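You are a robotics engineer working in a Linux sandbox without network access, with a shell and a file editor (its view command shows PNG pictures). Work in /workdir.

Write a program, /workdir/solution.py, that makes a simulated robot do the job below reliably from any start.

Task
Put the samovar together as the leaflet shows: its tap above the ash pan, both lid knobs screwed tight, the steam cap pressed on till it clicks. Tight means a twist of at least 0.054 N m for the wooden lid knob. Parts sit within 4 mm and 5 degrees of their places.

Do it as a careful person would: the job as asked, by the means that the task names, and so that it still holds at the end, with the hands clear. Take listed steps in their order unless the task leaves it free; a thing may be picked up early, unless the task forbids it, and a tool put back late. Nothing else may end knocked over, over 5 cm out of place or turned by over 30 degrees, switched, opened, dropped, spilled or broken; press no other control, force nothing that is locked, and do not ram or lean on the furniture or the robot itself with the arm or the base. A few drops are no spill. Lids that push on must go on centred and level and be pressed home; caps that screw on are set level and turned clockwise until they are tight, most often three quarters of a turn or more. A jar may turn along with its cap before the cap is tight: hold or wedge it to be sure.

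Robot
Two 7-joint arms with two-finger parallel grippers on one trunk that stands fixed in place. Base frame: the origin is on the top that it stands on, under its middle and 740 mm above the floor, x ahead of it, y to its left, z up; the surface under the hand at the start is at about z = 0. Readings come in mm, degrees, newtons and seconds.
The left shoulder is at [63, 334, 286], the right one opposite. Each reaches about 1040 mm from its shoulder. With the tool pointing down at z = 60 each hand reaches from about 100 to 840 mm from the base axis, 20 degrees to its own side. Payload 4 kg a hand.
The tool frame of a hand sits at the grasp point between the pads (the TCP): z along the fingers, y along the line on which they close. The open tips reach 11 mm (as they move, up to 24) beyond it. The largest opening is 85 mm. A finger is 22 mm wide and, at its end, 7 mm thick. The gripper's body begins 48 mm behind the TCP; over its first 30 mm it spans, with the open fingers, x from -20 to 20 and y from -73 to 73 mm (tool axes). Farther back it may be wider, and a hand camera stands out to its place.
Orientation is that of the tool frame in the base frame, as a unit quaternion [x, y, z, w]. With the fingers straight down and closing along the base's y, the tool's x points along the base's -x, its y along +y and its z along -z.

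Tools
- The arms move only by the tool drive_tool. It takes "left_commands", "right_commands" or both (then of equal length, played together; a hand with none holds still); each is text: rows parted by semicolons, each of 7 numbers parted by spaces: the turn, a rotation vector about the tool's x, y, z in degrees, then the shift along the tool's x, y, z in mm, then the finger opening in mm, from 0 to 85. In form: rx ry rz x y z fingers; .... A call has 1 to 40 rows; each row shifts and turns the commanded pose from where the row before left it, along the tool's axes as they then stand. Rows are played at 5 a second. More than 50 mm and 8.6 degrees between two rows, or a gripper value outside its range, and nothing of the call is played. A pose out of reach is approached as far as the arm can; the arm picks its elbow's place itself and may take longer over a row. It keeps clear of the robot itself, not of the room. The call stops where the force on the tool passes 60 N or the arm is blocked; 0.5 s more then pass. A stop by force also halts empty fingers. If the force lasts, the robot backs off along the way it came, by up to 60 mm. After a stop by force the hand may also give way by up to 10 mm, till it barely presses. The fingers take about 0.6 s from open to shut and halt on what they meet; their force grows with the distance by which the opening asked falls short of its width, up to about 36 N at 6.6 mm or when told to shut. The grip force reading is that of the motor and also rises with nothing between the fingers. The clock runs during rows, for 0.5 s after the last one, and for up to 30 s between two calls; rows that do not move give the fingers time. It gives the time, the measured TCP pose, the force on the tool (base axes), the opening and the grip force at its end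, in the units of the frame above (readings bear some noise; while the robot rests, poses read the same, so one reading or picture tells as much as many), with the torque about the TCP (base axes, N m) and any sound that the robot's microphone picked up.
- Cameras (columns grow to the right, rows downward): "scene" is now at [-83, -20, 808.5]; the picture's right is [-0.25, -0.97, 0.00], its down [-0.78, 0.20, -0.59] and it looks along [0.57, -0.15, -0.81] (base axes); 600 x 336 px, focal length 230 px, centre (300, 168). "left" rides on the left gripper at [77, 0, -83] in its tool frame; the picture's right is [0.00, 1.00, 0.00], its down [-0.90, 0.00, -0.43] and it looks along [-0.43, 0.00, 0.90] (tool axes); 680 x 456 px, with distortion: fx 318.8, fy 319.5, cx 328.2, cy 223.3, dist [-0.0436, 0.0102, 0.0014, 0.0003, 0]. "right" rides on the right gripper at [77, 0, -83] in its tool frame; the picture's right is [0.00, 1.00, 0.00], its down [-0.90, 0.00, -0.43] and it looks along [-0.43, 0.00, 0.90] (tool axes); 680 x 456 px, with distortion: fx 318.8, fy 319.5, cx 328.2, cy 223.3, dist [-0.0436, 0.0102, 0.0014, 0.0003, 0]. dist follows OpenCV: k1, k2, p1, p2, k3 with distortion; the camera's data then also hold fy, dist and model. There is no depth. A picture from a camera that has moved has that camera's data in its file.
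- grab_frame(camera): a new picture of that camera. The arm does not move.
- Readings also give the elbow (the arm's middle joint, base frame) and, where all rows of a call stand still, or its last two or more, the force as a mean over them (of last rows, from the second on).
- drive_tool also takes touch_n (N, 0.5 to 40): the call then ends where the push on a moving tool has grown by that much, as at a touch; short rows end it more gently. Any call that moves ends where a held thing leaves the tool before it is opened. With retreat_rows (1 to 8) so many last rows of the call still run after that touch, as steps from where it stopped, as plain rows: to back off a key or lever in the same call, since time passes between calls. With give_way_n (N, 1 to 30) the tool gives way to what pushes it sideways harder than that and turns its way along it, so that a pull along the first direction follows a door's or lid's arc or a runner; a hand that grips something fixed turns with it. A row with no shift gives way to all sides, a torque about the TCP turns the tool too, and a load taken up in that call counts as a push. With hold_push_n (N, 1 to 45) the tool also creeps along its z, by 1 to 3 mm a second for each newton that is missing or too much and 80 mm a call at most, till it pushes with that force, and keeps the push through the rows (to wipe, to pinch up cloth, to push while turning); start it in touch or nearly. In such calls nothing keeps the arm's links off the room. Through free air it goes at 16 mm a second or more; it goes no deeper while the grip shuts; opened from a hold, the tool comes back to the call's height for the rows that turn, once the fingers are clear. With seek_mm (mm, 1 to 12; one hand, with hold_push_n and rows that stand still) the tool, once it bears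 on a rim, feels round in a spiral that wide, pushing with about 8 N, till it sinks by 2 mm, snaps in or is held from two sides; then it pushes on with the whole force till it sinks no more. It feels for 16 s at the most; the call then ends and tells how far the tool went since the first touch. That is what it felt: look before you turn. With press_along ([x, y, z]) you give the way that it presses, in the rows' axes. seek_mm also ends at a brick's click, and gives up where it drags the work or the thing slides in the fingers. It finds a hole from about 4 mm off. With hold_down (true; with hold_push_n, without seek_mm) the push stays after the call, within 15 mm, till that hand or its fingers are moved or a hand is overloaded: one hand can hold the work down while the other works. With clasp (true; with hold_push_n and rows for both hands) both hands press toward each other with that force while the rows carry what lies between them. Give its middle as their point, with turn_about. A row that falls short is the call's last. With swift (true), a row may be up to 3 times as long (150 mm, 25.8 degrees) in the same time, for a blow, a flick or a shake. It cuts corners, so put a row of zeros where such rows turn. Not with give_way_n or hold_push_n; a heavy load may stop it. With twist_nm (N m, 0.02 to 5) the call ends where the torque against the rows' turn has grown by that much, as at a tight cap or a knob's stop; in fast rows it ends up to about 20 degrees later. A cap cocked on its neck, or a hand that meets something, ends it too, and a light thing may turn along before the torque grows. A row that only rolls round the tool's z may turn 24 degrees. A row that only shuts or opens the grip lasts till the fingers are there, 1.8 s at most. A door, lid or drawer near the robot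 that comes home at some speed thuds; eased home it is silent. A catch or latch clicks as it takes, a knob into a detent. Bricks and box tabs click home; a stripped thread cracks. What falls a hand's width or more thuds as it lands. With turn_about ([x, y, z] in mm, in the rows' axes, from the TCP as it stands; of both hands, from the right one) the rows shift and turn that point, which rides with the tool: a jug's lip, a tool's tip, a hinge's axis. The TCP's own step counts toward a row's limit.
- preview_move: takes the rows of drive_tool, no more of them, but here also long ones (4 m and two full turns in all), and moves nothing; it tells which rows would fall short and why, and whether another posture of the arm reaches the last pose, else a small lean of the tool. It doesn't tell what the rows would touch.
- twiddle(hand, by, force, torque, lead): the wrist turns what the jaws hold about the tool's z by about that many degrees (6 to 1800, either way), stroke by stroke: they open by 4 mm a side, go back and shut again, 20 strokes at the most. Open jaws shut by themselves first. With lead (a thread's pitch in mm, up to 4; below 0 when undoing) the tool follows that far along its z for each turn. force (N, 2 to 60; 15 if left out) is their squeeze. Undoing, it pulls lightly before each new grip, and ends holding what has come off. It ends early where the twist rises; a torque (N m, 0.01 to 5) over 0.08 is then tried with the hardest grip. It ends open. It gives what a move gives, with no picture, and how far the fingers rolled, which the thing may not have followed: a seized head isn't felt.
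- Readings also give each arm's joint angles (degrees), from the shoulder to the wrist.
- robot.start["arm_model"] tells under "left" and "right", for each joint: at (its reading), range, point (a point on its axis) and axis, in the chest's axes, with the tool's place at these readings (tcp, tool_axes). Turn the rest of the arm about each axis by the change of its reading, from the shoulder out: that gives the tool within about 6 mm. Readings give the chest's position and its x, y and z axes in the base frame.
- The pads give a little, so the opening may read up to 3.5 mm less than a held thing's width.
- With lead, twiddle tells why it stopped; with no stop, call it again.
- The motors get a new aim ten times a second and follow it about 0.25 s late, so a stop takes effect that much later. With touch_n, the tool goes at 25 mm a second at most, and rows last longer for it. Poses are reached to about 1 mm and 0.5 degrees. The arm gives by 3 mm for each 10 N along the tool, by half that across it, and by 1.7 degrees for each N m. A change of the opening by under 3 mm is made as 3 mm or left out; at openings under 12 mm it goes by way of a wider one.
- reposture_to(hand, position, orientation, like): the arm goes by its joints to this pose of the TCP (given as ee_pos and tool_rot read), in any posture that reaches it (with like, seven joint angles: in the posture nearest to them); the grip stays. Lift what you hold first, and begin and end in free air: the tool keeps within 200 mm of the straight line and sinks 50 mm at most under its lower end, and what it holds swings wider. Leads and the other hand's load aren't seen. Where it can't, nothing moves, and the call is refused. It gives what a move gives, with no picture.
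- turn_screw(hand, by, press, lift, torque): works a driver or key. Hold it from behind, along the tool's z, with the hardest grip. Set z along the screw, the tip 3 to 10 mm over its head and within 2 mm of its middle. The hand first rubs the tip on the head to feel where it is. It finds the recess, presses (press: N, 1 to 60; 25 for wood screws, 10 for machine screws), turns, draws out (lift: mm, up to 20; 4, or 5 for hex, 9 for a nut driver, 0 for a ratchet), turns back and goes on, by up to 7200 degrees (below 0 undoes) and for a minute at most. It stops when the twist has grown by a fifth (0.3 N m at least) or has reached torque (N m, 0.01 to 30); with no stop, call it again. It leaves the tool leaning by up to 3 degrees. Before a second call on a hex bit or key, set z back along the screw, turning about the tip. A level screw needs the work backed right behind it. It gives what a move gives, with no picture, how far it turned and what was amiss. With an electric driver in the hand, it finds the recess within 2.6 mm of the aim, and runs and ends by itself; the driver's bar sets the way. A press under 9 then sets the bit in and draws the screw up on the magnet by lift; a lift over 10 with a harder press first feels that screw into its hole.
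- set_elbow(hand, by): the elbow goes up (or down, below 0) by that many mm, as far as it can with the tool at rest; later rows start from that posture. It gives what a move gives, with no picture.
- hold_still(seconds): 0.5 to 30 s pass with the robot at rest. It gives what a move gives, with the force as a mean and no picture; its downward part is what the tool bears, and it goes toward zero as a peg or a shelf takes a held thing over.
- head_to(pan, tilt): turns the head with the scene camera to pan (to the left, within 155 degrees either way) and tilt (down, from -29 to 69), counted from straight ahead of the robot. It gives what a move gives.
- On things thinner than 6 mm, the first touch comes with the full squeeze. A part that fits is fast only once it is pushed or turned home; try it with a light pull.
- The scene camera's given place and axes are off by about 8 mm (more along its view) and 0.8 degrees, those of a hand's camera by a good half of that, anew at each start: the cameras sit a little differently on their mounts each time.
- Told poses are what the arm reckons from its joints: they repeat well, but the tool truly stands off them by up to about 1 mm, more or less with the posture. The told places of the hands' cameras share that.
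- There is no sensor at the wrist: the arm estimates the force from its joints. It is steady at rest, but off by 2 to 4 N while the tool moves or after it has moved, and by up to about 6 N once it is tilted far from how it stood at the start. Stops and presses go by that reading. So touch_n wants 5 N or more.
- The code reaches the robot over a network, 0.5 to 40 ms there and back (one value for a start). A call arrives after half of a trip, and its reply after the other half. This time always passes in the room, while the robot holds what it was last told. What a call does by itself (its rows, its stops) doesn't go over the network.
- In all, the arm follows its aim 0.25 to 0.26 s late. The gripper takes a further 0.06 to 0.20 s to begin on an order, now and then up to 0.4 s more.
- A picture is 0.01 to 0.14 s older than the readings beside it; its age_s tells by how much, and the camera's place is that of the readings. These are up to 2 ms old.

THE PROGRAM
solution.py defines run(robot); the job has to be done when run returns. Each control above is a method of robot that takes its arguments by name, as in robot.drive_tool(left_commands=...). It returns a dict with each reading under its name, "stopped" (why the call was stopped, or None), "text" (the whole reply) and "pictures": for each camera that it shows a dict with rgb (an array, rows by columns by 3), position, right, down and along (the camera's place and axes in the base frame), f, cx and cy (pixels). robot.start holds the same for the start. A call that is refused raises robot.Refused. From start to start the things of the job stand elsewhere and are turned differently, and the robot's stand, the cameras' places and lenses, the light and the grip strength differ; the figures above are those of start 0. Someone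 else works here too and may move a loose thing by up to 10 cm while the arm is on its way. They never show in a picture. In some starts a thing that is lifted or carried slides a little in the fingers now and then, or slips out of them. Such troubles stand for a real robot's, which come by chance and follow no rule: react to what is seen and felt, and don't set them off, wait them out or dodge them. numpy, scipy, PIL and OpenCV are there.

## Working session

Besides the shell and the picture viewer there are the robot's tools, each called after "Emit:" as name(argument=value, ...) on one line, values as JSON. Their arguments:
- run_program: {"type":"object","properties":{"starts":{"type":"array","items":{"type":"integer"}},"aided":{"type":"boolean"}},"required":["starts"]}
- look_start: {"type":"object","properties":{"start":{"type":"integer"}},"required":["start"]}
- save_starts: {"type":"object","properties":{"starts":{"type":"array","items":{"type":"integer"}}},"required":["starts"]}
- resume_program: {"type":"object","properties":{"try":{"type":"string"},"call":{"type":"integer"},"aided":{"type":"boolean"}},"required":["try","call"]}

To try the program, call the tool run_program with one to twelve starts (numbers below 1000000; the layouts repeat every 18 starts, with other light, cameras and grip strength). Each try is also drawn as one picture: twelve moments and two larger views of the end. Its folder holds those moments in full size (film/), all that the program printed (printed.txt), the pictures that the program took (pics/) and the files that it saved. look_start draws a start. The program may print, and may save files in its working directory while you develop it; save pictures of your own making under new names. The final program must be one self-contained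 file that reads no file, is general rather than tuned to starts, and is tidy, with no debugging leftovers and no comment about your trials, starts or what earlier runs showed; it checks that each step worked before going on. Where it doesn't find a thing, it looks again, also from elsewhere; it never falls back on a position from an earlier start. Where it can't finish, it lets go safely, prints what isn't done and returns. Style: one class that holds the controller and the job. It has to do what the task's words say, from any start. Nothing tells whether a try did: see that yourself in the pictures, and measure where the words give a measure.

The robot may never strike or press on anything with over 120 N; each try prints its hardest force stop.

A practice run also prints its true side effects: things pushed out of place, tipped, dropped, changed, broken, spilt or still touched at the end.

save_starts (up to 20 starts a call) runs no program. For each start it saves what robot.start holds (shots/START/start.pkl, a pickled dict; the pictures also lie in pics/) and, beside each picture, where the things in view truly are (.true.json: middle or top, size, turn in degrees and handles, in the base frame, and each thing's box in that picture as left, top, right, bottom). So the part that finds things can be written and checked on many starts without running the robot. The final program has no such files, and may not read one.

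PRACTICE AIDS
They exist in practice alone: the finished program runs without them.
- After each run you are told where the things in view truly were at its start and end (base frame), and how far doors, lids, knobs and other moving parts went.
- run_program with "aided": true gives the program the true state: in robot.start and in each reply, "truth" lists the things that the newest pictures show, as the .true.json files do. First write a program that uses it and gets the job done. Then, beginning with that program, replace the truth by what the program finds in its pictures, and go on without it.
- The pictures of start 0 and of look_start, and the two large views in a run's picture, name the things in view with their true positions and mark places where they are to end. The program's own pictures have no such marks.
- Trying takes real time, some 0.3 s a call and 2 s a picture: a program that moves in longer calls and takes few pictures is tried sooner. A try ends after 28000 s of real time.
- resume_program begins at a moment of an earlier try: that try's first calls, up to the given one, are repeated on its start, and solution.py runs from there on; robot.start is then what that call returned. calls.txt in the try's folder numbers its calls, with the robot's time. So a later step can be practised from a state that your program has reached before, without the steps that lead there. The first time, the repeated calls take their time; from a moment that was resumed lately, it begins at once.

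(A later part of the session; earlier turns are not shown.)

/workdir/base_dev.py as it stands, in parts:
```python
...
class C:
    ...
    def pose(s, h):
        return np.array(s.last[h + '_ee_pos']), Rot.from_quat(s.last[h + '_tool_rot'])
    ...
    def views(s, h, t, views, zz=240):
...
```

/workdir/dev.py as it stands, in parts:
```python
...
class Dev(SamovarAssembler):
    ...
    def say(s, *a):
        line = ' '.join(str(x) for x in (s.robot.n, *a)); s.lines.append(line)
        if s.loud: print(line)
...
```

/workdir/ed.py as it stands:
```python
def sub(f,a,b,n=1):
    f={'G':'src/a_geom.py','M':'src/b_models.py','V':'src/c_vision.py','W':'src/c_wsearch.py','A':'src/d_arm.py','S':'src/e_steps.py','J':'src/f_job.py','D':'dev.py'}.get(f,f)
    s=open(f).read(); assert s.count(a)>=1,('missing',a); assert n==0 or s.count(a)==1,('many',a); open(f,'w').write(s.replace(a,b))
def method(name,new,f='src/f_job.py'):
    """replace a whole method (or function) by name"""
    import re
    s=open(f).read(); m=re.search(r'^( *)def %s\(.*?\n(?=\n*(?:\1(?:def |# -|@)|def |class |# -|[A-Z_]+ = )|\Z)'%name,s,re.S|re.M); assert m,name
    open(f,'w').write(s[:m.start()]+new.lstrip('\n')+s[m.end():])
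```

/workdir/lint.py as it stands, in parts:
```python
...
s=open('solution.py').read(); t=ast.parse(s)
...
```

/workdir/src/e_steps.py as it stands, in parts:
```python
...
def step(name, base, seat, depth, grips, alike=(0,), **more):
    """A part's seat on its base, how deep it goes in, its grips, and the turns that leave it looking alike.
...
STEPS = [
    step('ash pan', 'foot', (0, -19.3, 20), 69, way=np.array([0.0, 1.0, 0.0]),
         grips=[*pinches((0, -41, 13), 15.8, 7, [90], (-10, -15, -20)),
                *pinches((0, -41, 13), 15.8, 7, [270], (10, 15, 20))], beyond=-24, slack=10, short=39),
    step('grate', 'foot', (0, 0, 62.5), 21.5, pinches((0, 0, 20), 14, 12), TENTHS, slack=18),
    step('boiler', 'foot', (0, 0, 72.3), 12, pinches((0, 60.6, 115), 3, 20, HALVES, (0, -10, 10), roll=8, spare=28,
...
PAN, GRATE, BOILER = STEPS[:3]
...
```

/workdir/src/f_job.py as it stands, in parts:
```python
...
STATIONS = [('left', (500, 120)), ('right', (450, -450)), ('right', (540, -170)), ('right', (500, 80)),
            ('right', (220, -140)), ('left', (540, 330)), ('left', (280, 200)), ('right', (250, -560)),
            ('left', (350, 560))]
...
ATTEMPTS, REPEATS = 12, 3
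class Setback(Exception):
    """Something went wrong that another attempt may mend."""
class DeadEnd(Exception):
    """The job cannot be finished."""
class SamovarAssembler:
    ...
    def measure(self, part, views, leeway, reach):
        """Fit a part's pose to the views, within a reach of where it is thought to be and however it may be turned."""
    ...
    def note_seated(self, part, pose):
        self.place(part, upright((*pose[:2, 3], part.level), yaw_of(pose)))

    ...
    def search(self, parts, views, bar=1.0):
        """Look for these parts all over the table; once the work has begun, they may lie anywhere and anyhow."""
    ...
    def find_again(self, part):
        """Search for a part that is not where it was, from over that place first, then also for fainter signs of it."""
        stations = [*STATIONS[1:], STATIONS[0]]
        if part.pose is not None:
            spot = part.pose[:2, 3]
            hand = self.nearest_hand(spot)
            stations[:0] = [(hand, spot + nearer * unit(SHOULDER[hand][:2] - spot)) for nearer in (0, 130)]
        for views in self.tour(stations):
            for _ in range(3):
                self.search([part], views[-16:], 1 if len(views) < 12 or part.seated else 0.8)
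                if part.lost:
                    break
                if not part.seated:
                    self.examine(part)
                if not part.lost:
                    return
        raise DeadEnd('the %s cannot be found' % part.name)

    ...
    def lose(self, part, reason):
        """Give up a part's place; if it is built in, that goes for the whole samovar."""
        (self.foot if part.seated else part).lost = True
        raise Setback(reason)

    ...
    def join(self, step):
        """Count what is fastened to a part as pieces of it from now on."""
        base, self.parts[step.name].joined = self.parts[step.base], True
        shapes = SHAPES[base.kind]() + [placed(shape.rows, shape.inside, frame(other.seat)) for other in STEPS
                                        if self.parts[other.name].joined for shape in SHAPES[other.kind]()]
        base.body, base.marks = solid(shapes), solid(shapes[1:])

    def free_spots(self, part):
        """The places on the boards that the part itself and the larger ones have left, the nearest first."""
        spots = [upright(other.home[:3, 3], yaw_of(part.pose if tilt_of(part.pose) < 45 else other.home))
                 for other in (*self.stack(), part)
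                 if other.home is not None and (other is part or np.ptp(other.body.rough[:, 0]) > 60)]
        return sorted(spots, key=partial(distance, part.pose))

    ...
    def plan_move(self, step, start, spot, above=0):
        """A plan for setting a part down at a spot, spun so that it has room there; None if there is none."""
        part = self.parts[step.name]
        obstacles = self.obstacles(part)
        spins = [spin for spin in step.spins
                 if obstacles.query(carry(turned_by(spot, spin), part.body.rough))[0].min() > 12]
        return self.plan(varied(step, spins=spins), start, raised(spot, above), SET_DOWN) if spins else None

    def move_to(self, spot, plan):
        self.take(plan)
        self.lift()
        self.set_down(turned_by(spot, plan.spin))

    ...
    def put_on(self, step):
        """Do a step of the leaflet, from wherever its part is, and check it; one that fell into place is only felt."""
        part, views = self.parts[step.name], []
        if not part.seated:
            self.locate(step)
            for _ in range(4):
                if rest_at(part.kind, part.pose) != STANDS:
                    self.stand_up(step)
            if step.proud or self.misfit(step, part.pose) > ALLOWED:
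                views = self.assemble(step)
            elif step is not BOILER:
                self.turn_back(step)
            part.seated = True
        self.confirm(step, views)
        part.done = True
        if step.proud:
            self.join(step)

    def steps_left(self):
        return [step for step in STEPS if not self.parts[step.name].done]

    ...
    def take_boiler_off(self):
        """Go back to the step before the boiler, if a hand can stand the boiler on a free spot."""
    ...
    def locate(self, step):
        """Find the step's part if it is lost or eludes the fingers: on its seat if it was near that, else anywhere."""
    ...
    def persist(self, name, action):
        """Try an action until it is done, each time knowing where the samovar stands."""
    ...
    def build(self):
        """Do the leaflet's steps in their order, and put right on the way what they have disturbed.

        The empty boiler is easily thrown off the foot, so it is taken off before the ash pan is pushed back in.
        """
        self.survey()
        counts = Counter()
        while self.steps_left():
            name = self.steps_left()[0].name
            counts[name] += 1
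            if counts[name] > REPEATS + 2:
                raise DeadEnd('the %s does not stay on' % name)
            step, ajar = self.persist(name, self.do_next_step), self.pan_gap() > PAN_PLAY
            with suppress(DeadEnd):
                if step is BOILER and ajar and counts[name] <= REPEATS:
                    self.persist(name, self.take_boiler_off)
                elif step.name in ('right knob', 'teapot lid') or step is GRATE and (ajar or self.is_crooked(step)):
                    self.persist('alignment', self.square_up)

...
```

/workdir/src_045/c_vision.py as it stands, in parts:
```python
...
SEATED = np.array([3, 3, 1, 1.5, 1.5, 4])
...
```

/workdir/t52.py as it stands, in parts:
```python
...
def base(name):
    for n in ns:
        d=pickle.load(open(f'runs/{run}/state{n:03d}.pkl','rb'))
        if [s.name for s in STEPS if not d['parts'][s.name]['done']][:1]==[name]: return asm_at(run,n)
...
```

```bash
cd /workdir && sed -n 560,880p src/f_job.py
```

```text
            basic = grip.cost + 4 * (self.tool(hand)[1, 3] * np.sign(SHOULDER[hand][1]) > 500)
            if basic + 8.5 >= best.cost or not self.mounts[hand].known:
                continue
            spins = [spin for spin in step.spins
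                     if room_over(floors[1], turned_by(goal, spin) @ grip.pose, grip.release) >= 2.5]
            picks = []
            for turn in step.alike if spins else ():
                pose, above = turned_by(start, turn) @ grip.pose, approach(step, grip, turned_by(start, turn))
                cost, wrist = self.option(hand, pose, grip.opening, obstacles, shifts_to(above), floors[0])
                repeats = sum(np.abs((pose - tried) / [0.1, 0.1, 0.1, 8]).max() < 1 for tried in part.tried)
                picks.append((turn, cost + 4 ** repeats - 1, wrist))
            drops = [(spin, *self.option(hand, turned_by(goal, spin) @ grip.pose, grip.release, obstacles,
                                         shifts_to(lead), floors[1]))
                     for spin in spins if min(pick[1] for pick in picks) < np.inf]
            for (turn, taking, first), (spin, placing, second) in product(picks, drops):
                rolling = abs(first - self.state[hand + '_joint angles'][6]) + abs(second - first) + abs(second) / 2
                cost = basic + taking + placing + rolling / 150
                if cost < best.cost and abs(second) < wrist_range:
                    best = Record(cost=cost, step=step, hand=hand, grip=grip, turn=turn, spin=spin)
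        return best if best.cost < np.inf else None

    def way_of(self, step):
        return self.goal_of(step)[:3, :3] @ step.way

    def lead_of(self, step):
        """From a part's seat to where it hovers clear of the samovar."""
        back = self.way_of(step) * (step.depth + 5) * (step.way[2] == 0)
        return UP * (self.stack_top() + 22 - self.parts[step.name].level) - back

    # ------------------------------------------------------------ taking

    def reach_for(self, plan):
        """Go over the part, make sure of its place, and bring the open fingers to either side of it."""
        part, hand, grip = self.parts[plan.step.name], plan.hand, plan.grip
        part.pose = turned_by(part.pose, plan.turn)
        above = approach(plan.step, grip, part.pose)
        self.make_way_for(hand)
        self.opening[hand] = grip.opening
        part.tried.append(part.pose @ grip.pose)
        self.travel(hand, moved(part.pose @ grip.pose, above))
        found = self.measure(part, [self.look(hand)], ON_ITS_LEVEL, 12)
        if not found.sure:
            self.miss(part)
        shift, spin = distance(part.pose, found.pose), yaw_of(inverse(part.pose) @ found.pose)
        least = wrap(spin, 360 / len(plan.step.alike)) if part.marks else spin
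        self.place(part, turned_by(found.pose, least - spin))
        if shift > 6 or abs(least) > 20:
            raise Setback('it stands a little differently than was thought')
        self.glide(hand, moved(part.pose @ grip.pose, above - 15 * unit(above)), 6)
        if self.glide(hand, part.pose @ grip.pose, 5, touch_n=8):
            part.fumbles += 1
            raise Setback('the fingers met something')

    def take(self, plan):
        """Grip the part, and note how it sits in the fingers."""
        part, step, hand, grip = self.parts[plan.step.name], plan.step, plan.hand, plan.grip
        self.reach_for(plan)
        width = self.jaws(hand, 0)
        view, pose = self.look(hand), part.pose
        if part.marks and np.linalg.norm(grip.pose[:2, 3]) < 20:
            pose = likeliest([view], part.marks, pose, dict(yaw=(10, 1)), self.scenery(), pose)
        found = fit([track(part.body, pose, [1, 2, 0.2, 1, 0.3, 3], view.tool)], [view], self.scenery(part), FINE)
        as_wide = max(grip.width - 4.5, grip.width / 2) < width < grip.width + 2.5
        if not as_wide or found.score < 0.2 and found.seen > 10:
            self.jaws(hand, grip.opening)
            part.fumbles += 1
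            if width < grip.width - 6:
                self.miss(part)
            raise Setback('the grip is not as it should be')
        in_hand = inverse(view.tool) @ found.pose
        self.held = Record(part=part, step=step, hand=hand, grip=grip, width=width, seen=True, score=np.inf,
                           pose=grip.bias @ in_hand, shown=in_hand, first=in_hand, origin=None)
        shown = self.follow_load(view, (0, dict(z=(3, 1))))
        self.held.shown = self.held.first = inverse(view.tool) @ shown.pose
        self.held.score = shown.score
        in_holder = part.kind == HOLSTERED and tilt_of(found.pose) < 45
        if carry(found.pose, part.body.rough)[:, 2].min() < BOARD + 6 and not in_holder:
            self.held.origin = found.pose

    def feel_load(self):
        held = self.held
        if held and self.state[held.hand + '_width'] < min(held.width - 2, held.width / 2):
            self.let_go()
            self.lose(held.part, 'it slipped out of the fingers')

    def follow_load(self, view, *searches):
        """Fit the load to a view where it was, and where it may have slid or swung to if it no longer fits there."""
        held, others = self.held, self.scenery()
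        body, before, pinch = held.part.body, view.tool @ held.shown, view.tool @ held.grip.pinch
        stayed = fit([track(body, before, SLIDING, pinch)], [view], others, FINE)
        if stayed.score > 0.9 * held.score:
            return stayed
        starts = [likeliest([view], body, moved(before, pinch[:3, 2] * out), spans, others, pinch)
                  for out, spans in searches]
        slid = max((fit([track(body, start, SLIDING, pinch)], [view], others, FINE)
                    for start in (*starts, view.tool @ held.first)), key=lambda found: found.score)
        return slid if (slid.score - stayed.score - 0.04) * min(slid.seen, stayed.seen) > 2 else stayed

    def see_load(self, view):
        """Keep up with a part that has slid or swung in the fingers."""
        self.feel_load()
        held = self.held
        along = held.step.slack / 2 - 4, dict(z=(held.step.slack / 2 + 4, 1), pitch=(27, 1.5))
        found = self.follow_load(view, along, (0, dict(x=(6, 1), pitch=(3, 1.5))))
        shown = inverse(view.tool) @ found.pose
        change = shown @ inverse(held.shown)
        at_pinch = inverse(held.grip.pinch) @ change @ held.grip.pinch
        credible = found.score > (0.72 if found.seen > 100 else 0.85) * held.score
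        if credible and (np.linalg.norm(at_pinch[:3, 3]) > 1.5 or tilt_of(at_pinch) > 2.2):
            held.pose, held.shown = change @ held.pose, shown
        held.part.pose, held.seen = view.tool @ held.pose, found.score > 0.5 * held.score
        return found

    def lift(self):
        """Raise the load clear, drawing it out of its recess first if it is in one."""
        hand, step = self.held.hand, self.held.step
        pose, way = self.tool(hand) @ self.held.pose, self.way_of(step)
        left, bottom = distance(pose, self.goal_of(step)), carry(pose, self.held.part.body.rough)[:, 2].min()
        if way[2] == 0 and left < step.depth:
            self.glide(hand, moved(self.aim[hand], -way * (step.depth + 5 - left)), 4)
        height = BOARD + CARRY_HEIGHT - bottom if bottom < BOARD + 6 else max(35, 12 - step.depth * way[2])
        self.glide(hand, raised(self.aim[hand], height), 8)
        self.feel_load()

    def check_hold(self):
        """Make sure that the load has come up with the fingers, rather than slid to their very tips."""
        held = self.held
        self.look(held.hand)
        if distance(held.shown, held.first) > 14:
            raise Setback('it has slid far in the fingers')

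    # ------------------------------------------------------------ placing

    def seat_of(self, step, spin):
        """The part's pose when it has been set on its base."""
        return raised(turned_by(self.goal_of(step), spin), step.proud)

    def bring(self, step, spin):
        """Carry the load to just before its seat, making sure of its base from two sides on the way."""
        held, hand, base = self.held, self.held.hand, self.parts[step.base]
        over_seat = moved(turned_by(self.goal_of(step), spin), self.lead_of(step))
        hover = over_seat @ inverse(held.pose)
        across = unit(hover[:3, 1] * [1, 1, 0])
        off_centre = held.pose[1, 3] if abs(held.pose[1, 3]) > 30 else (self.tool(hand) - hover)[:3, 3] @ across
        across *= np.copysign(55 + 0.55 * np.ptp(held.part.body.rough[:, 0]), off_centre)
        aside = self.first_free(hand, (moved(hover, across * share + UP * more)
                                       for share in (1, 0.7, -1, -0.7) for more in (0, 40, 80)), 15)
        self.carry_low(hand, hover if aside is None else aside)
        self.travel(hand, hover if aside is None else aside)
        views, seen = [self.look(hand)], held.seen
        if not seen:
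            over_seat = raised(over_seat, step.slack)
            self.glide(hand, raised(self.aim[hand], step.slack))
        if self.glide(hand, over_seat @ inverse(held.pose), 20):
            raise Setback('the load met something')
        views.append(self.look(hand))
        found = self.measure(base, views, ON_ITS_LEVEL, 6)
        if not found.sure:
            self.lose(base, 'the samovar has been moved')
        self.note_seated(base, found.pose)
        if tilt_of(held.part.pose) > 15 or not (seen or held.seen):
            raise Setback('it has turned in the fingers')
        back = UP * (step.way[2] == 0) - self.way_of(step) * (step.depth + 5 - step.proud)
        front = moved(self.seat_of(step, spin), back) @ inverse(held.pose)
        if self.aim[hand][2, 3] > front[2, 3] + 30:
            self.glide(hand, raised(front, 20), 10)
        if self.glide(hand, front, 5, touch_n=8):
            raise Setback('the load met something')

    def insert(self, step, spin):
        """Feel the load into its place and tell how much way is left; on a rim, try again where the rim pushed it."""
        held, hand, level = self.held, self.held.hand, step.way[2] == 0
        seat, way, depth = self.seat_of(step, spin), self.way_of(step), step.depth - step.proud
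        sides = np.array([np.cross(way, UP), UP / 2] if level else np.eye(3)[:2])
        lag = ((self.aim[hand] - self.tool(hand)) @ held.pose)[:3, 3]
        lag -= way * (lag @ way)
        pecks, pushed = list(PECKS), np.zeros(2)
        while pecks:
            self.look(hand)
            end = moved(seat, pecks.pop(0) @ sides + lag + 0.9 * UP * level) @ inverse(held.pose)
            self.glide(hand, moved(end, -way * (depth + 2.5)), 4)
            self.glide(hand, moved(end, way * step.beyond), 2 if level else 1.5, touch_n=step.push)
            pushed += sides @ (((self.tool(hand) - self.aim[hand]) @ held.pose)[:3, 3] + lag)
            self.look(hand)
            short = (seat - held.part.pose)[:3, 3] @ way
            if short < -3.5:
                raise Setback('nothing bears it')
            if short < step.short and tilt_of(inverse(seat) @ held.part.pose) < 6:
                return short
            self.glide(hand, moved(self.aim[hand], -way * (depth + 5 - short)), 4)
            pecks.sort(key=lambda offset: round(np.linalg.norm(offset - 1.5 * pushed), 1))
        raise Setback('it does not go in')

    def let_go(self):
        held, self.held = self.held, None
        self.place(held.part, self.tool(held.hand) @ held.pose)
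        self.jaws(held.hand, held.grip.release)

    def withdraw(self, hand):
        """Draw the open fingers off along their length, then rise clear of the things around."""
        self.glide(hand, self.aim[hand] @ frame(-30 * UP), 8)
        aside = self.sidestep(hand, self.aim[hand], 2.5)
        if aside is not self.aim[hand]:
            self.glide(hand, aside, 6, touch_n=8)
        near = [carry(part.pose, part.body.rough)[:, 2].max() for part in self.known()
                if np.linalg.norm((part.pose - self.aim[hand])[:2, 3]) < 110]
        self.glide(hand, raised(self.aim[hand], max(max(near, default=0) + 55 - self.aim[hand][2, 3], 15)), 15)

    def set_down(self, spot):
        """Put the load on a free spot; just so, unless it has swung too far in the fingers for that."""
        held, hand, pose = self.held, self.held.hand, spot
        if self.first_free(hand, [raised(pose, CARRY_HEIGHT) @ inverse(held.pose)], 5) is None:
            pose = spot @ held.grip.pose @ held.pose
            pose = raised(pose, floor_under(held.part.kind, spot) - carry(pose, held.part.body.rough)[:, 2].min())
        self.travel(hand, raised(pose, CARRY_HEIGHT) @ inverse(held.pose))
        self.look(hand)
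        if not self.glide(hand, raised(pose, 9) @ inverse(held.pose), 4, touch_n=8):
            self.glide(hand, raised(pose, -5) @ inverse(held.pose), 1.5, touch_n=5)
        self.feel_load()
        self.let_go()
        held.part.pose = spot
        self.withdraw(hand)

    # ------------------------------------------------------------ fastening

    def slide_home(self, hand, point):
        """Push the ash pan the rest of its way by a point of it: lying loose, it cannot wedge."""
        way, front = self.way_of(PAN), carry(self.goal_of(PAN), point)
        left = ((front - carry(self.tool(hand), finger_tips(self.opening[hand]))) @ way).min()
        self.glide(hand, moved(self.aim[hand], way * (left + 2)), 2, touch_n=10)
        self.glide(hand, moved(self.aim[hand], way * -3))

    def screw_tight(self, hand):
        """Turn the knob between the fingers clockwise, a stroke at a time, until it resists twice running.

        A light squeeze drags the lid round least; a firmer one is used if the knob should long have been tight.
        """
        middle, stops = self.aim[hand], 0
        for count in range(48):
            if self.glide(hand, turned_by(raised(middle, -min(0.135 * count, 3.2)), -STROKE / 2)):
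                raise Setback('the fingers met something')
            self.state = self.robot.twiddle(hand=hand, by=STROKE, force=6 if count < 28 else 15, torque=KNOB_TORQUE,
                                            lead=1.0)
            self.aim[hand] = self.tool(hand)
            stops = stops + 1 if self.state['stopped'] else 0
            if stops == 2:
                self.glide(hand, raised(middle, -3))
                return
        raise Setback('it does not get tight')

    def press_home(self, hand, part):
        """Press the cap with the shut finger tips, ever harder, until it snaps on."""
        tips = part.pose[:3, 3] + UP * (np.ptp(part.body.rows[:, 2]) + finger_reach(0))
        pose = pointing_down(tips, heading_of(self.aim[hand]))
        self.glide(hand, self.aim[hand] @ frame(-25 * UP), 8)
        self.jaws(hand, 0)
        self.glide(hand, raised(pose, 9), 4)
        for force in (16, 28, 40, 40):
            self.glide(hand, raised(pose, 2), 4)
            self.glide(hand, raised(pose, -19), 1, touch_n=force)
            if self.snapped:
                return
        raise Setback('it does not click')

    # ------------------------------------------------------------ the job

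    def twist(self, step, pose):
        """How far a part is turned on its seat, as far as it can be turned and that shows."""
        if step.alike is ALL_ROUND or step.way[2] == 0:
            return 0
        return wrap(yaw_of(pose) - yaw_of(self.goal_of(step)), 360 / len(step.alike))

    def misfit(self, step, pose):
        """How far a part stands off its seat, as a share of what is allowed; a twist is mended on the spot."""
        off = inverse(self.goal_of(step)) @ pose
        return max(np.linalg.norm(off[:3, 3] / ((7, 7, 2.5) if step.proud else 4)), tilt_of(off) / 5)

    def inspect(self, step, views):
        """Find a part on or about its seat, level or askew, from two more sides."""
        part, fits = self.parts[step.name], []
        hand = self.nearest_hand(part.pose[:2, 3])
        side = yaw_of(self.foot.pose) - 90
        self.make_way_for(hand)
        self.note_seated(part, part.pose)
        views, level = views + self.look_from(hand, part, (side - 70, side + 70), -15), part.pose
        for slant in SLANTS:
            pace, rise = 2.5 if fits else 1.5, np.linalg.norm(slant) / 3
            spans = dict(x=(12.5 + rise / 2, pace), y=(12.5 + rise / 2, pace), z=(10 + rise / 2, pace))
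            part.pose = likeliest(views, part.body, moved(level, (2 + rise) * UP, slant), spans, self.scenery(part))
            fits.append(self.measure(part, views, LOOSELY_SEATED, 1.5))
            if fits[0].sure and self.misfit(step, fits[0].pose) < 0.6:
                break
        return max(fits, key=lambda found: found.score * (1.08 if found is fits[0] else 1 - tilt_of(found.pose) / 300))

    def confirm(self, step, views):
        """Check that the part sits as it should; where that is in doubt, look at the whole samovar and then at it."""
        part = self.parts[step.name]
        part.pose = upright(self.goal_of(step)[:3, 3], yaw_of(part.pose))
        found = self.measure(part, views, SEATED, 1.5 + step.proud)
        if not found.sure or self.misfit(step, found.pose) > 0.6 or abs(self.twist(step, found.pose)) > 5:
            self.review()
            found = self.inspect(step, views)
        part.pose, part.seated = found.pose, found.sure and self.misfit(step, found.pose) < ALLOWED
        if not found.sure:
            self.lose(part, 'it is not on its seat')
        if not part.seated:
            raise Setback('it does not sit right')
        self.note_seated(part, found.pose)

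    def join(self, step):
        """Count what is fastened to a part as pieces of it from now on."""
        base, self.parts[step.name].joined = self.parts[step.base], True
        shapes = SHAPES[base.kind]() + [placed(shape.rows, shape.inside, frame(other.seat)) for other in STEPS
                                        if self.parts[other.name].joined for shape in SHAPES[other.kind]()]
        base.body, base.marks = solid(shapes), solid(shapes[1:])

    def free_spots(self, part):
        """The places on the boards that the part itself and the larger ones have left, the nearest first."""
        spots = [upright(other.home[:3, 3], yaw_of(part.pose if tilt_of(part.pose) < 45 else other.home))
                 for other in (*self.stack(), part)
                 if other.home is not None and (other is part or np.ptp(other.body.rough[:, 0]) > 60)]
```

```bash
cd /workdir && cat src/e_steps.py && cat dev.py && cat ed.py && cat xe.py x6.py
```

```text
# ---------------------------------------------------------------- the leaflet's steps

ALL_ROUND = tuple(range(0, 360, 30))
TENTHS = tuple(range(0, 360, 36))
HALVES = (0, 180)


def step(name, base, seat, depth, grips, alike=(0,), **more):
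    """A part's seat on its base, how deep it goes in, its grips, and the turns that leave it looking alike.

    It may also have a way in other than downward, a height at which it rests proud until it is fastened, a choice of
    spins at its seat, a firmer push, another aim beyond its seat or short of it, another slack to slide in the fingers,
    another way left at which it may be let go, play on its seat, and a place where one finger nudges it round.
    """
    usual = dict(kind=name, way=-UP, proud=0.0, spins=alike, push=5, beyond=4.5, slack=16, short=depth / 2, play=0,
                 nudges=[])
    return Record(name=name, base=base, seat=np.array(seat), depth=depth, grips=grips, alike=alike, **{**usual, **more})


def varied(record, **changes):
    return Record(**{**vars(record), **changes})


def pinches(at, width, bite, yaws=(0,), leans=(0, -10, 10, -20, 20), roll=0, spare=14, about=(0,), cost=0):
    """Grips as tool poses in the part's frame, with the finger tips a bite beyond the point that they pinch.

    A part that is held by its middle is a little nearer to the camera's side than its outline suggests.
    """
    return [Record(pose=upright((0, 0, 0), turn) @ pointing_down(at, yaw, lean, roll if yaw < 180 else -roll)
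                   @ frame(UP * (bite - finger_reach(width))), width=width, cost=cost + abs(lean) / 4,
                   pinch=frame(UP * (finger_reach(width) - bite), (0, -lean, 0)),
                   bias=frame((0 if any(at[:2]) else 0.7, 0, 0)), lengthwise=False,
                   opening=min(width + spare, 85), release=min(width + spare - 6, 85))
            for turn in about for yaw in yaws for lean in leans]


STEPS = [
    step('ash pan', 'foot', (0, -19.3, 20), 69, way=np.array([0.0, 1.0, 0.0]),
         grips=[*pinches((0, -41, 13), 15.8, 7, [90], (-10, -15, -20)),
                *pinches((0, -41, 13), 15.8, 7, [270], (10, 15, 20))], beyond=-24, slack=10, short=39),
    step('grate', 'foot', (0, 0, 62.5), 21.5, pinches((0, 0, 20), 14, 12), TENTHS, slack=18),
    step('boiler', 'foot', (0, 0, 72.3), 12, pinches((0, 60.6, 115), 3, 20, HALVES, (0, -10, 10), roll=8, spare=28,
                                                     about=(0, 45, 135, 180, 225, 315)),
         spins=(1,), beyond=-5, slack=30, short=7.5,
         nudges=pinches((0, -120, 28), 8.5, 8, [90], (-10, -20), spare=20)),
    step('tap plug', 'boiler', (0, -95, 28.7), 21.3, pinches((0, 0, 38), 27.8, 7, [90]), HALVES),
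    step('flue pipe', 'boiler', (0, 0, 19.7), 13, pinches((0, 0, 138), 41.8, 13), ALL_ROUND, slack=24),
    step('lid', 'boiler', (0, 0, 118), 43, pinches((0, 0, 16), 49.6, 2.5, range(45, 360, 90), [0]), slack=4,
         short=3.3),
    step('steam cap', 'lid', (0, 44, 12.5), 7, pinches((0, 0, 9), 15.8, 5), ALL_ROUND,
         proud=2.2, spins=(90, 270), push=12, beyond=6.6, slack=9, short=2.4),
    *[step(side + ' knob', 'lid', (x, 0, 12.5), 9, pinches((0, 0, 16), 20.8, 8, leans=[0]), ALL_ROUND,
           kind='knob', proud=4.2, spins=HALVES, push=12, beyond=6.6, short=2.4)
      for side, x in (('left', -47), ('right', 47))],
    step('crown', 'flue pipe', (0, 0, 135.8), 14, pinches((0, 0, 36), 76.6, 9), ALL_ROUND),
    step('teapot', 'crown', (0, 0, 33.7), 7, play=0.8, slack=36,
         grips=[*pinches((55.5, 0, 35), 8, 14, [0], (0, -10, 10)), *pinches((55.5, 0, 35), 8, 14, [180], [0], cost=8)]),
    step('strainer', 'teapot', (0, 0, 34.3), 31.7, pinches((0, 0, 37), 53.8, 4), ALL_ROUND, play=0.6),
    step('teapot lid', 'strainer', (0, 0, 34.3), 6.3, pinches((0, 0, 24), 13.4, 5.5), ALL_ROUND, slack=8, play=0.8),
]

PAN, GRATE, BOILER = STEPS[:3]
PAN_FRONT, PAN_KNOB = (0, -25.4, 13), (0, -46.8, 14)
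# Tool poses in the ash pan's frame at which the shut fingers touch its knob; most of them fit under the boiler.
POKES = [pointing_down(PAN_KNOB, 180 + 90 * side, side * lean, roll)
         @ frame((-11 * side, 0, 4 - lean / 20 - finger_reach(0))) for side in (-1, 1)
         for lean, roll in [*product((5, 15, 25), (-58, -54, 0, 54, 58)), *product((62, 66), (-15, 0, 15))]]

FOOT = step('foot', 'foot', (0, 0, 0), 0, pinches((0, 39, 83), 5, 14, HALVES, (0, -10, 10), spare=20,
                                                  about=range(0, 360, 45)))


# Where else a part can be pinched: the point, the width there, the yaws and the roll of the closing line,
# and the turns about the part's axis at which the same holds.
SITES = {'ash pan': [((0, -41, 13), 15.8, (90, 270), roll, (0,)) for roll in (0, 90)]
         + [((0, 10, 11), 58.4, (90, 270), 0, (0,))],
         'tap plug': [((0, 0, 42), 5.2, (0,), 0, HALVES), ((0, 0, 38), 27.8, (90,), 0, HALVES),
                      ((0, 0, 19.5), 16.8, (0,), 0, ALL_ROUND)],
         'boiler': [((0, 60, 119), 5, HALVES, 8, ALL_ROUND)],
         'lid': [((0, 0, 19.5), 49.6, (0,), 0, ALL_ROUND), ((0, 21.7, 19.5), 6, HALVES, 0, ALL_ROUND)],
         'teapot': [((x, 0, 38), width, HALVES, 0, (0,)) for x, width in ((66, 8), (-61, 11))],
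         **{kind: [((0, 0, z), width, (0,), 0, ALL_ROUND) for z, width in sites] for kind, sites in {
             'grate': [(20, 14), (2.3, 72.6)], 'flue pipe': [(z, 41.8) for z in (110, 138, 75, 38)],
             'steam cap': [(9.5, 15.8)], 'knob': [(16, 20.8)], 'crown': [(36, 76.6), (7, 49.2)],
             'strainer': [(36.2, 53.8), (15, 44.5)], 'teapot lid': [(24, 13.4), (7, 52)]}.items()}}
SITES['steam cap'].append(((0, 0, 8.7), 17.3, (0,), 90, (0,)))
SITES['knob'].append(((0, 0, 12.8), 25.6, (0,), 90, (0,)))


@lru_cache(maxsize=None)
def all_grips(kind):
    return [varied(grip, cost=rank, bias=np.eye(4)) for rank, (at, width, yaws, roll, about) in enumerate(SITES[kind])
            for grip in pinches(at, width, 6, yaws, range(-165, 181, 15), roll, 12, about)]


def leaves_room(points, grip):
    """Whether a part's points, given in the tool frame, lie where neither the fingers nor the palm go."""
    x, y, z = np.abs(points[:, 0]), np.abs(points[:, 1]), finger_reach(grip.width) - points[:, 2]
    fingers = (x < 11) & (z > 0) & (y > grip.width / 2 + 1.8) & (y < grip.opening / 2 + 15)
    return not (fingers | (z > 40) & (x < 21 + 1.2 * (z - 40)) & (y < 80)).any()


def salvage(step, pose, goal):
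    """The step with all grips that a part allows as it rests now, for bringing it to rest like the goal."""
    grips, floor = [], floor_under(step.kind, pose)
    for grip in all_grips(step.kind):
        tool = pose @ grip.pose
        slant, slope = 180 - tilt_of(tool), abs(tool[2, 1])
        if slant < 70 and slope < 0.75:
            rise = max(0, floor + 1.5 - carry(tool, finger_tips(grip.width) + finger_tips(grip.opening))[:, 2].min())
            held = inverse(pose) @ raised(tool, rise)
            points, up = carry(inverse(held), body_of(step.kind).skin), unit(tool[2, :3] * [1, 0, 1])
            if rise < 7 and leaves_room(points, grip):
                lengthwise = not all(leaves_room(points - up * far, grip) for far in (8, 16, 26, 38))
                grips.append(varied(grip, pose=held, lengthwise=lengthwise,
                                    cost=grip.cost + rise / 2 + slant / 20 + 20 * slope))
    any_spin = tilt_of(goal) < 1 or len(step.alike) > 2
    return varied(step, grips=grips, alike=(0,), spins=ALL_ROUND if any_spin else (0,))


def approach(step, grip, pose):
    """From the grip on a part to where the hand is well clear of it: upward, or along the fingers if need be."""
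    tool = pose @ grip.pose
    height = carry(pose, body_of(step.kind).rows[:, :3])[:, 2].max() + 45 - tool[2, 3]
    way = -tool[:3, 2] if grip.lengthwise else unit(UP - tool[:3, 1] * tool[2, 1])
    return way * max(height, 12 - step.depth * step.way[2])


def shifts_to(lead):
    return 20 * UP, 40 * UP, lead / 2, lead


# ================================================================ practice only
import pickle, base64, time
np.set_printoptions(precision=1, suppress=True, linewidth=200)
TRUE = {'samovar foot': 'foot', 'fire grate': 'grate', 'samovar boiler': 'boiler', 'flue pipe': 'flue pipe', 'boiler lid': 'lid',
        'teapot crown': 'crown', 'porcelain teapot': 'teapot', 'tea strainer': 'strainer', 'teapot lid': 'teapot lid', 'ash pan': 'ash pan',
        'tap plug': 'tap plug', 'wooden lid knob': 'knob', 'steam cap': 'steam cap', 'samovar leaflet': 'leaflet'}
OFFSET = {'boiler': (0, -27.7), 'teapot': (-0.3, 0)}
def true_pose(t):
    kind = TRUE[t['name']]
    return upright([*t['centre'][:2], t['foot_top_z'][0]], t['yaw']) @ frame([*-np.array(OFFSET.get(kind, (0, 0))), 0])
class Spy:
    def __init__(s, robot, n=0): s.r, s.n, s.start, s.Refused, s.truth, s.log = robot, n, robot.start, robot.Refused, [], []; s.wall = {}; s.was = {}; s.cpu = []; s.c0 = time.process_time(); s.owner = None
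    def __getattr__(s, k):
        def call(**kw):
            s.n += 1; t0 = time.time(); s.cpu.append(time.process_time() - s.c0)
            try: r = getattr(s.r, k)(**kw)
            except s.Refused as e:
                s.n -= 1; s.owner.say('REFUSED', k, str(e)[:150]); raise
            s.wall[k] = s.wall.get(k, 0) + time.time() - t0; s.c0 = time.process_time()
            for t in r.get('truth') or []:
                if t['name'] in ('samovar foot', 'samovar boiler', 'boiler lid'):
                    now = np.array([*t['centre'], t['yaw'], t['tilt']]); was = s.was.get(t['name'], now); s.was[t['name']] = now
                    if np.abs(wrap(now - was)).max() > 2.5 and s.owner.parts[TRUE[t['name']]].seated: s.owner.say('MOVED', k, t['name'], wrap(now - was))
            if r.get('truth'): s.truth = r['truth']
            s.log.append('%d %s %s -> %s' % (s.n, k, str(kw)[:260], r['text'][:1600] if k != 'grab_frame' else ''))
            heard = re.findall(r'heard:.*', r['text'])
            if heard or k == 'twiddle' and r['stopped'] or k == 'reposture_to' and r['stopped']: s.owner.say('EVENT', k, heard, str(r['stopped'])[:70], re.findall(r'rolled: \S+', r['text']))
            return r
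        return call
class Dev(SamovarAssembler):
    loud = False
    def __init__(s, robot):
        super().__init__(Spy(robot)); s.robot.owner = s; s.shots = []; s.lines = []; s.ctx = ''
    def say(s, *a):
        line = ' '.join(str(x) for x in (s.robot.n, *a)); s.lines.append(line)
        if s.loud: print(line)
    def err(s, part, pose):
        ts = [t for t in s.robot.truth if TRUE.get(t['name']) == part.kind]
        if not ts: return ''
        t = min(ts, key=lambda t: np.linalg.norm(true_pose(t)[:3, 3] - pose[:3, 3]))
        if t['tilt'] > 6 or tilt_of(pose) > 6: return 'cerr %s t%d/%.0f' % (carry(pose, (part.body.rows[:, :3].min(0) + part.body.rows[:, :3].max(0)) / 2) - t['centre'], t['tilt'], tilt_of(pose))
        return 'err %s %s t%d' % ((pose - true_pose(t))[:3, 3], '' if part.kind not in ('foot', 'ash pan', 'boiler', 'lid', 'tap plug', 'teapot') else '%.1f' % wrap(yaw_of(pose) - t['yaw']), t['tilt'])
    def measure(s, part, views, leeway, reach):
        import sys
        found = super().measure(part, views, leeway, reach)
        if not found.sure and found.seen and s.robot.truth:
            ts = [true_pose(t) for t in s.robot.truth if TRUE.get(t['name']) == part.kind and t['tilt'] < 4]
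            if any(distance(t, found.pose) < 3 for t in ts) and sys._getframe(1).f_code.co_name != 'confirm': s.say('FALSE ALARM')
        s.say(sys._getframe(1).f_code.co_name, part.name, '%.2f/%d' % (found.score, found.seen), (found.pose - part.pose)[:3, 3], 'y%.1f t%.1f' % (wrap(yaw_of(found.pose) - yaw_of(part.pose)), tilt_of(found.pose)), s.err(part, found.pose))
        return found
    def see_load(s, view):
        before = s.held.shown; found = super().see_load(view); h = s.held; c = inverse(view.tool @ h.grip.pinch) @ found.pose @ inverse(before) @ h.grip.pinch
        s.say(' load', h.part.name, '%.2f/%.2f/%d' % (found.score, h.score, found.seen), 'w%.1f' % s.state[h.hand + '_width'], c[:3, 3], turn_of(c), 'ADOPT' * (h.shown is not before), s.err(h.part, h.part.pose), 'stop' * bool(s.state['stopped']), 'lag', ((s.aim[h.hand] - view.tool) @ h.pose)[:3, 3])
        return found
    def examine(s, part):
        r0 = rest_at(part.kind, part.pose).tilt; best = super().examine(part)
        s.say('examine', part.name, 'was', r0, 'now', rest_at(part.kind, best.pose).tilt, '%.2f/%d' % (best.score, best.seen), 'tilt %.0f' % tilt_of(best.pose), 'floor %.1f' % carry(best.pose, part.body.rows[:, :3])[:, 2].min(), 'lost' * part.lost, s.err(part, best.pose))
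        return best
    def set_down(s, spot):
        part = s.held.part; hand = s.held.hand; super().set_down(spot); s.look(hand); s.say(' down', part.name, 'tilt %.0f' % tilt_of(spot), s.err(part, spot))
    def take(s, plan):
        step = plan.step
        s.say('PLAN', step.name, 't%.0f' % s.state['time_s'], plan.hand, 'gc', plan.grip.cost, 'turn', plan.turn, 'spin', plan.spin, 'cost %.1f' % plan.cost)
        super().take(plan); h = s.held
        s.say(' grip', 'w%.1f' % h.width, 'F', s.state[h.hand + '_grip_force'], '%.2f' % h.score, (h.pose - inverse(h.grip.pose))[:3, 3], s.err(h.part, s.tool(h.hand) @ h.pose))
    def insert(s, step, spin):
        n = len(s.shots); h = s.held; seat = s.seat_of(step, spin); s.say(' lag', ((s.aim[h.hand] - s.tool(h.hand)) @ h.pose)[:3, 3]); r = super().insert(step, spin)
        s.say(' in', s.held.part.name, 'pecks', (len(s.shots) - n) // 2, (s.held.part.pose - seat)[:3, 3], 'F', s.state[s.held.hand + '_ft_force']); return r
    def search(s, parts, views, bar=1.0):
        super().search(parts, views, bar)
        s.say('search', len(views), 't%.0f' % s.state['time_s'], 'missing', [p.name for p in parts if p.lost], [(p.name, p.pose[:3, 3].round().tolist()) for p in parts if not p.lost and len(parts) < 4])
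    def survey(s):
        super().survey(); s.say('mounts', {h: m.change.round(1).tolist() for h, m in s.mounts.items()}, 'leaflet', len(s.leaflet))
    def find_front(s):
        super().find_front(); s.say('front', s.foot.pose[:3, 3], '%.1f' % yaw_of(s.foot.pose), s.err(s.foot, s.foot.pose))
    def persist(s, name, action):
        def logged():
            try: return action()
            except Setback as e:
                s.say('SETBACK', name, e); raise
            finally: s.dump()
        s.mark(); return super().persist(name, logged)
    def twists(s):
        T = {TRUE.get(t['name']): t['yaw'] for t in s.robot.truth}
        return ' '.join('%s %.1f/%s' % (st.name, s.twist(st, s.parts[st.name].pose), '%.0f' % wrap(T[st.kind] - T['foot'], 360 / len(st.alike)) if st.kind in T and 'foot' in T else '?') for st in STEPS if st.kind in ('boiler', 'tap plug', 'lid', 'teapot') and s.parts[st.name].seated)
    def review(s):
        super().review(); s.say('REVIEW t%.0f' % s.state['time_s'], s.twists())
    def gauge_pan(s, views):
        found = super().gauge_pan(views); T = {TRUE.get(t['name']): t for t in s.robot.truth}
        true = '%.1f' % (inverse(true_pose(T['foot'])) @ [*T['ash pan']['centre'], 1])[1] if 'foot' in T and 'ash pan' in T else '?'
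        s.say('GAUGE %.2f/%d' % (found.score, found.seen), 'gap %.1f' % s.pan_gap(), 'true y', true); return found
    def take_boiler_off(s):
        s.say('OFF t%.0f' % s.state['time_s']); super().take_boiler_off(); s.say(' off', not s.parts['grate'].done)
    def push_pan_back(s):
        s.say('PUSH t%.0f' % s.state['time_s']); r = super().push_pan_back(); s.say(' pushed', r); return r
    def turn_back(s, step):
        s.say('TURN', step.name, '%.1f' % s.twist(step, s.parts[step.name].pose)); r = super().turn_back(step); s.say(' turned', r); return r
    def screw_tight(s, hand):
        n = s.robot.n; super().screw_tight(hand); s.say(' screwed', (s.robot.n - n - 1) // 2, 'strokes')
    def look(s, hand):
        n = s.robot.n + 1
        s.shots.append(dict(n=n, hand=hand, tool=s.tool(hand), w=s.state[hand + '_width'], mount=s.mounts[hand].change.copy(),
                            poses={k: None if p.lost else p.pose for k, p in s.parts.items()}, seated=[k for k, p in s.parts.items() if p.seated], joined=[k for k, p in s.parts.items() if p.joined], held=s.held and s.held.part.name, inhand=s.held and s.held.pose))
        try: v = super().look(hand)
        finally: s.shots[-1]['truth'] = s.robot.truth
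        s.last = v; v.n = n
        return v
    def mark(s):
        pickle.dump(dict(n=s.robot.n, aim=s.aim, opening=s.opening, mounts={h: vars(m) for h, m in s.mounts.items()}, leaflet=s.leaflet.astype(np.float32), front=s.front_known,
                         parts={k: {a: b for a, b in vars(p).items() if a not in ('body', 'marks')} for k, p in s.parts.items()}), open('state%03d.pkl' % s.robot.n, 'wb'))
    def restore(s):
        d = pickle.loads(base64.b64decode(STATE)); s.robot.n = d['n']; s.opening = d['opening']; s.leaflet = d['leaflet']; s.front_known = d['front']; s.started = True
        for h, m in d['mounts'].items(): vars(s.mounts[h]).update(m)
        for k, p in d['parts'].items(): vars(s.parts[k]).update(p)
        s.state = s.robot.r.start; s.aim = d['aim']
        for st in STEPS:
            if s.parts[st.name].joined: s.join(st)
    def dump(s):
        pickle.dump(s.shots, open('shots.pkl', 'wb')); open('log.txt', 'w').write('\n'.join(s.robot.log)); open('lines.txt', 'w').write('\n'.join(s.lines))
def run(robot):
    d = Dev(robot)
    try:
        if STATE: d.restore()
        experiment(d)
    except Exception:
        import traceback; print(re.sub(r"\n    .*", "", traceback.format_exc())[-900:])
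    finally:
        d.say('end t%.0f' % d.state['time_s'], 'wall', {k: round(v) for k, v in d.robot.wall.items()}, 'cpu', round(sum(d.robot.cpu)), 'MB', __import__('resource').getrusage(0).ru_maxrss // 1024); d.dump()
def sub(f,a,b,n=1):
    f={'G':'src/a_geom.py','M':'src/b_models.py','V':'src/c_vision.py','W':'src/c_wsearch.py','A':'src/d_arm.py','S':'src/e_steps.py','J':'src/f_job.py','D':'dev.py'}.get(f,f)
    s=open(f).read(); assert s.count(a)>=1,('missing',a); assert n==0 or s.count(a)==1,('many',a); open(f,'w').write(s.replace(a,b))
def method(name,new,f='src/f_job.py'):
    """replace a whole method (or function) by name"""
    import re
    s=open(f).read(); m=re.search(r'^( *)def %s\(.*?\n(?=\n*(?:\1(?:def |# -|@)|def |class |# -|[A-Z_]+ = )|\Z)'%name,s,re.S|re.M); assert m,name
    open(f,'w').write(s[:m.start()]+new.lstrip('\n')+s[m.end():])
def experiment(d):
    def slide(hand, point):
        del d.slide_home
        x, y = d.foot.pose[:2, 3]; k = int(abs(x * 1000))
        gap = 0 if abs(x - 496) < 3 and abs(y + 201) < 3 else [5, 7, 10, 14, 20, 0, 0][k % 7]; d.say('GAP', gap)
        if gap: d.take_boiler_off = lambda: None; d.confirm = confirm
        d.slide_home(hand, np.add(point, (0, -gap - 2 * bool(gap), 0)))
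    def confirm(step, views): d.parts[step.name].seated = True; d.note_seated(d.parts[step.name], d.goal_of(step)); del d.confirm
    d.slide_home = slide
    d.run()
    print('\n'.join(l for l in d.lines if re.search('GAP|ush|OFF|MOVED', l)))
def experiment(d): d.run()
```

```bash
cd /workdir && cat > e8.py <<'EOF'
from ed import *
sub('S', "PAN, GRATE, BOILER = STEPS[:3]", "PAN, GRATE, BOILER, PLUG, PIPE, LID = STEPS[:6]")
sub('J', """            for _ in range(3):
                self.search([part], views[-16:], 1 if len(views) < 12 or part.seated else 0.8)
""", """            for _ in range(3):
                self.search([part], views[-16:], bar if part.seated or len(views) >= 12 else 1)
""")
sub('J', """        stations = [*STATIONS[1:], STATIONS[0]]
""", """        stations, bar = [*STATIONS[1:], STATIONS[0]], 1 if part is self.foot else 0.7 if part.seated else 0.8
""")
sub('J', """        if not found.sure:
            self.lose(base, 'the samovar has been moved')
        self.note_seated(base, found.pose)
""", """        if not found.sure:
            base.done, base.lost = False, base is self.foot
            raise Setback('its base is not where it was')
        self.note_seated(base, found.pose)
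""")
sub('J', "else max(35, 12 - step.depth * way[2])", "else max(35, 27 - step.depth * way[2])")
method('take_boiler_off', '''
    def take_off(self, step):
        """Stand a part that is on the samovar back on a free spot; tells whether it is off."""
        part = self.parts[step.name]
        part.seated = part.done = False
        self.locate(step)
        if part.pose[2, 3] > part.level / 2:
            spots = [spot for spot in (part.home, *self.free_spots(part)) if spot is not None]
            spot = next((spot for spot in spots if self.plan_move(step, part.pose, spot)), None)
            if spot is None:
                return False
            self.move_to(spot, self.plan_move(step, part.pose, spot))
        return True
''')
sub('J', """        if not part.seated:
            self.locate(step)
            for _ in range(4):
""", """        if not part.seated:
            if step is PIPE and not self.take_off(LID):
                raise DeadEnd('the lid is in the way of the flue pipe')
            self.locate(step)
            for _ in range(4):
""")
sub('J', """        if step.proud:
            self.join(step)
""", """        if step.proud:
            self.join(step)
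        elif step is LID:
            self.parts[PIPE.name].done = self.measure(self.parts[PIPE.name], views, SEATED, 1.5).sure
""")
sub('J', """                if step is BOILER and ajar and counts[name] <= REPEATS:
                    self.persist(name, self.take_boiler_off)
""", """                if step is BOILER and ajar and counts[name] <= REPEATS and not self.parts[PLUG.name].seated:
                    self.parts[GRATE.name].done = not self.persist(name, partial(self.take_off, BOILER))
""")
sub('D', """    def take_boiler_off(s):
        s.say('OFF t%.0f' % s.state['time_s']); super().take_boiler_off(); s.say(' off', not s.parts['grate'].done)
""", """    def take_off(s, step):
        up = s.parts[step.name].pose is not None and s.parts[step.name].pose[2, 3] > 30
        if up: s.say('OFF', step.name, 't%.0f' % s.state['time_s'])
        r = super().take_off(step)
        if up: s.say(' off', r)
        return r
""")
EOF
PYTHONPATH=. python e8.py && python build.py && python lint.py; grep -n "SEATED\|ON_ITS_LEVEL =" src/c_vision.py src/c_wsearch.py | head; ./ln.sh 049_start341 'PLAN|SETBACK|flue' | sed -n 1,40p | cut -c1-170
```

```text
2199 lines
unused __init__
once borderMode
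once balanced_tree
once keepdims
once full_matrices
once orientation
once torque
once dtype
[]
src/c_vision.py:8:ON_ITS_LEVEL = np.array([5, 5, 0.3, 0, 0, 5])
src/c_vision.py:10:SEATED = np.array([3, 3, 1, 1.5, 1.5, 4])
src/c_vision.py:11:LOOSELY_SEATED = np.array([3, 3, 3, 4.5, 4.5, 4])
48 PLAN ash pan t107 right gc 2.5 turn 0 spin 0 cost 14.5
75 PLAN grate t143 right gc 0.0 turn 108 spin 108 cost 9.5
98 PLAN boiler t170 right gc 0.0 turn 0 spin 1 cost 9.3
137 PLAN tap plug t222 right gc 0.0 turn 0 spin 0 cost 9.2
164 PLAN flue pipe t256 right gc 0.0 turn 120 spin 120 cost 8.8
167 reach_for flue pipe 0.58/208 [0.7 0.9 -0.1] y1.3 t0.0 err [-0.3 0 -0.1] t0
173 load flue pipe 0.58/0.55/194 w41.2 [-0.2 0.1 0.4] [-0.1 -0.1 -0] err [0 -0.2 -0.3] t0 lag [-0.2 -0.2 -0.2]
178 load flue pipe 0.66/0.55/192 w41.2 [-0.2 0.3 0.6] [-0.2 0.1 0] err [0.5 0.1 0] t0 lag [0.1 -1.3 0.3]
180 load flue pipe 0.68/0.55/198 w41.2 [0 0.1 -0.2] [-0.2 0 0] err [0.9 -0.1 -0.5] t0 lag [-0.3 -0.7 -0.2]
183 load flue pipe 0.62/0.55/195 w41.2 [0 0.1 0.2] [-0.2 0 -0] err [0.7 0.2 -0.8] t0 lag [-0.1 -0.6 -0.2]
186 load flue pipe 0.64/0.55/193 w41.2 [0.1 0.1 0.7] [-0.2 -0.5 -0] err [0.3 -0.5 -0.5] t0 stop lag [-1 -0.5 -0]
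186 in flue pipe pecks 1 [0.8 -0.1 -0.5] F [0.1, 0.2, 0.7]
190 confirm flue pipe 0.77/204 [-0.9 -0.5 -0.6] y0.4 t0.4 err [-1.4 -0.9 -0.6] t0
190 PLAN lid t289 right gc 0.0 turn 0 spin 0 cost 10.5
216 PLAN steam cap t326 right gc 0.0 turn 240 spin 90 cost 15.5
248 PLAN left knob t366 right gc 0.0 turn 150 spin 180 cost 11.0
326 PLAN right knob t621 right gc 0.0 turn 240 spin 180 cost 10.5
413 PLAN tap plug t889 right gc 0.0 turn 0 spin 0 cost 11.0
425 PLAN lid t911 right gc 0.0 turn 0 spin 0 cost 11.9
444 PLAN crown t936 right gc 0.0 turn 210 spin 150 cost 8.7
460 bring flue pipe 0.25/181 [1.5 -4.5 0] y-0.8 t0.0 err [-0.1 -6.2 -10] t5
460 SETBACK crown the samovar has been moved
```

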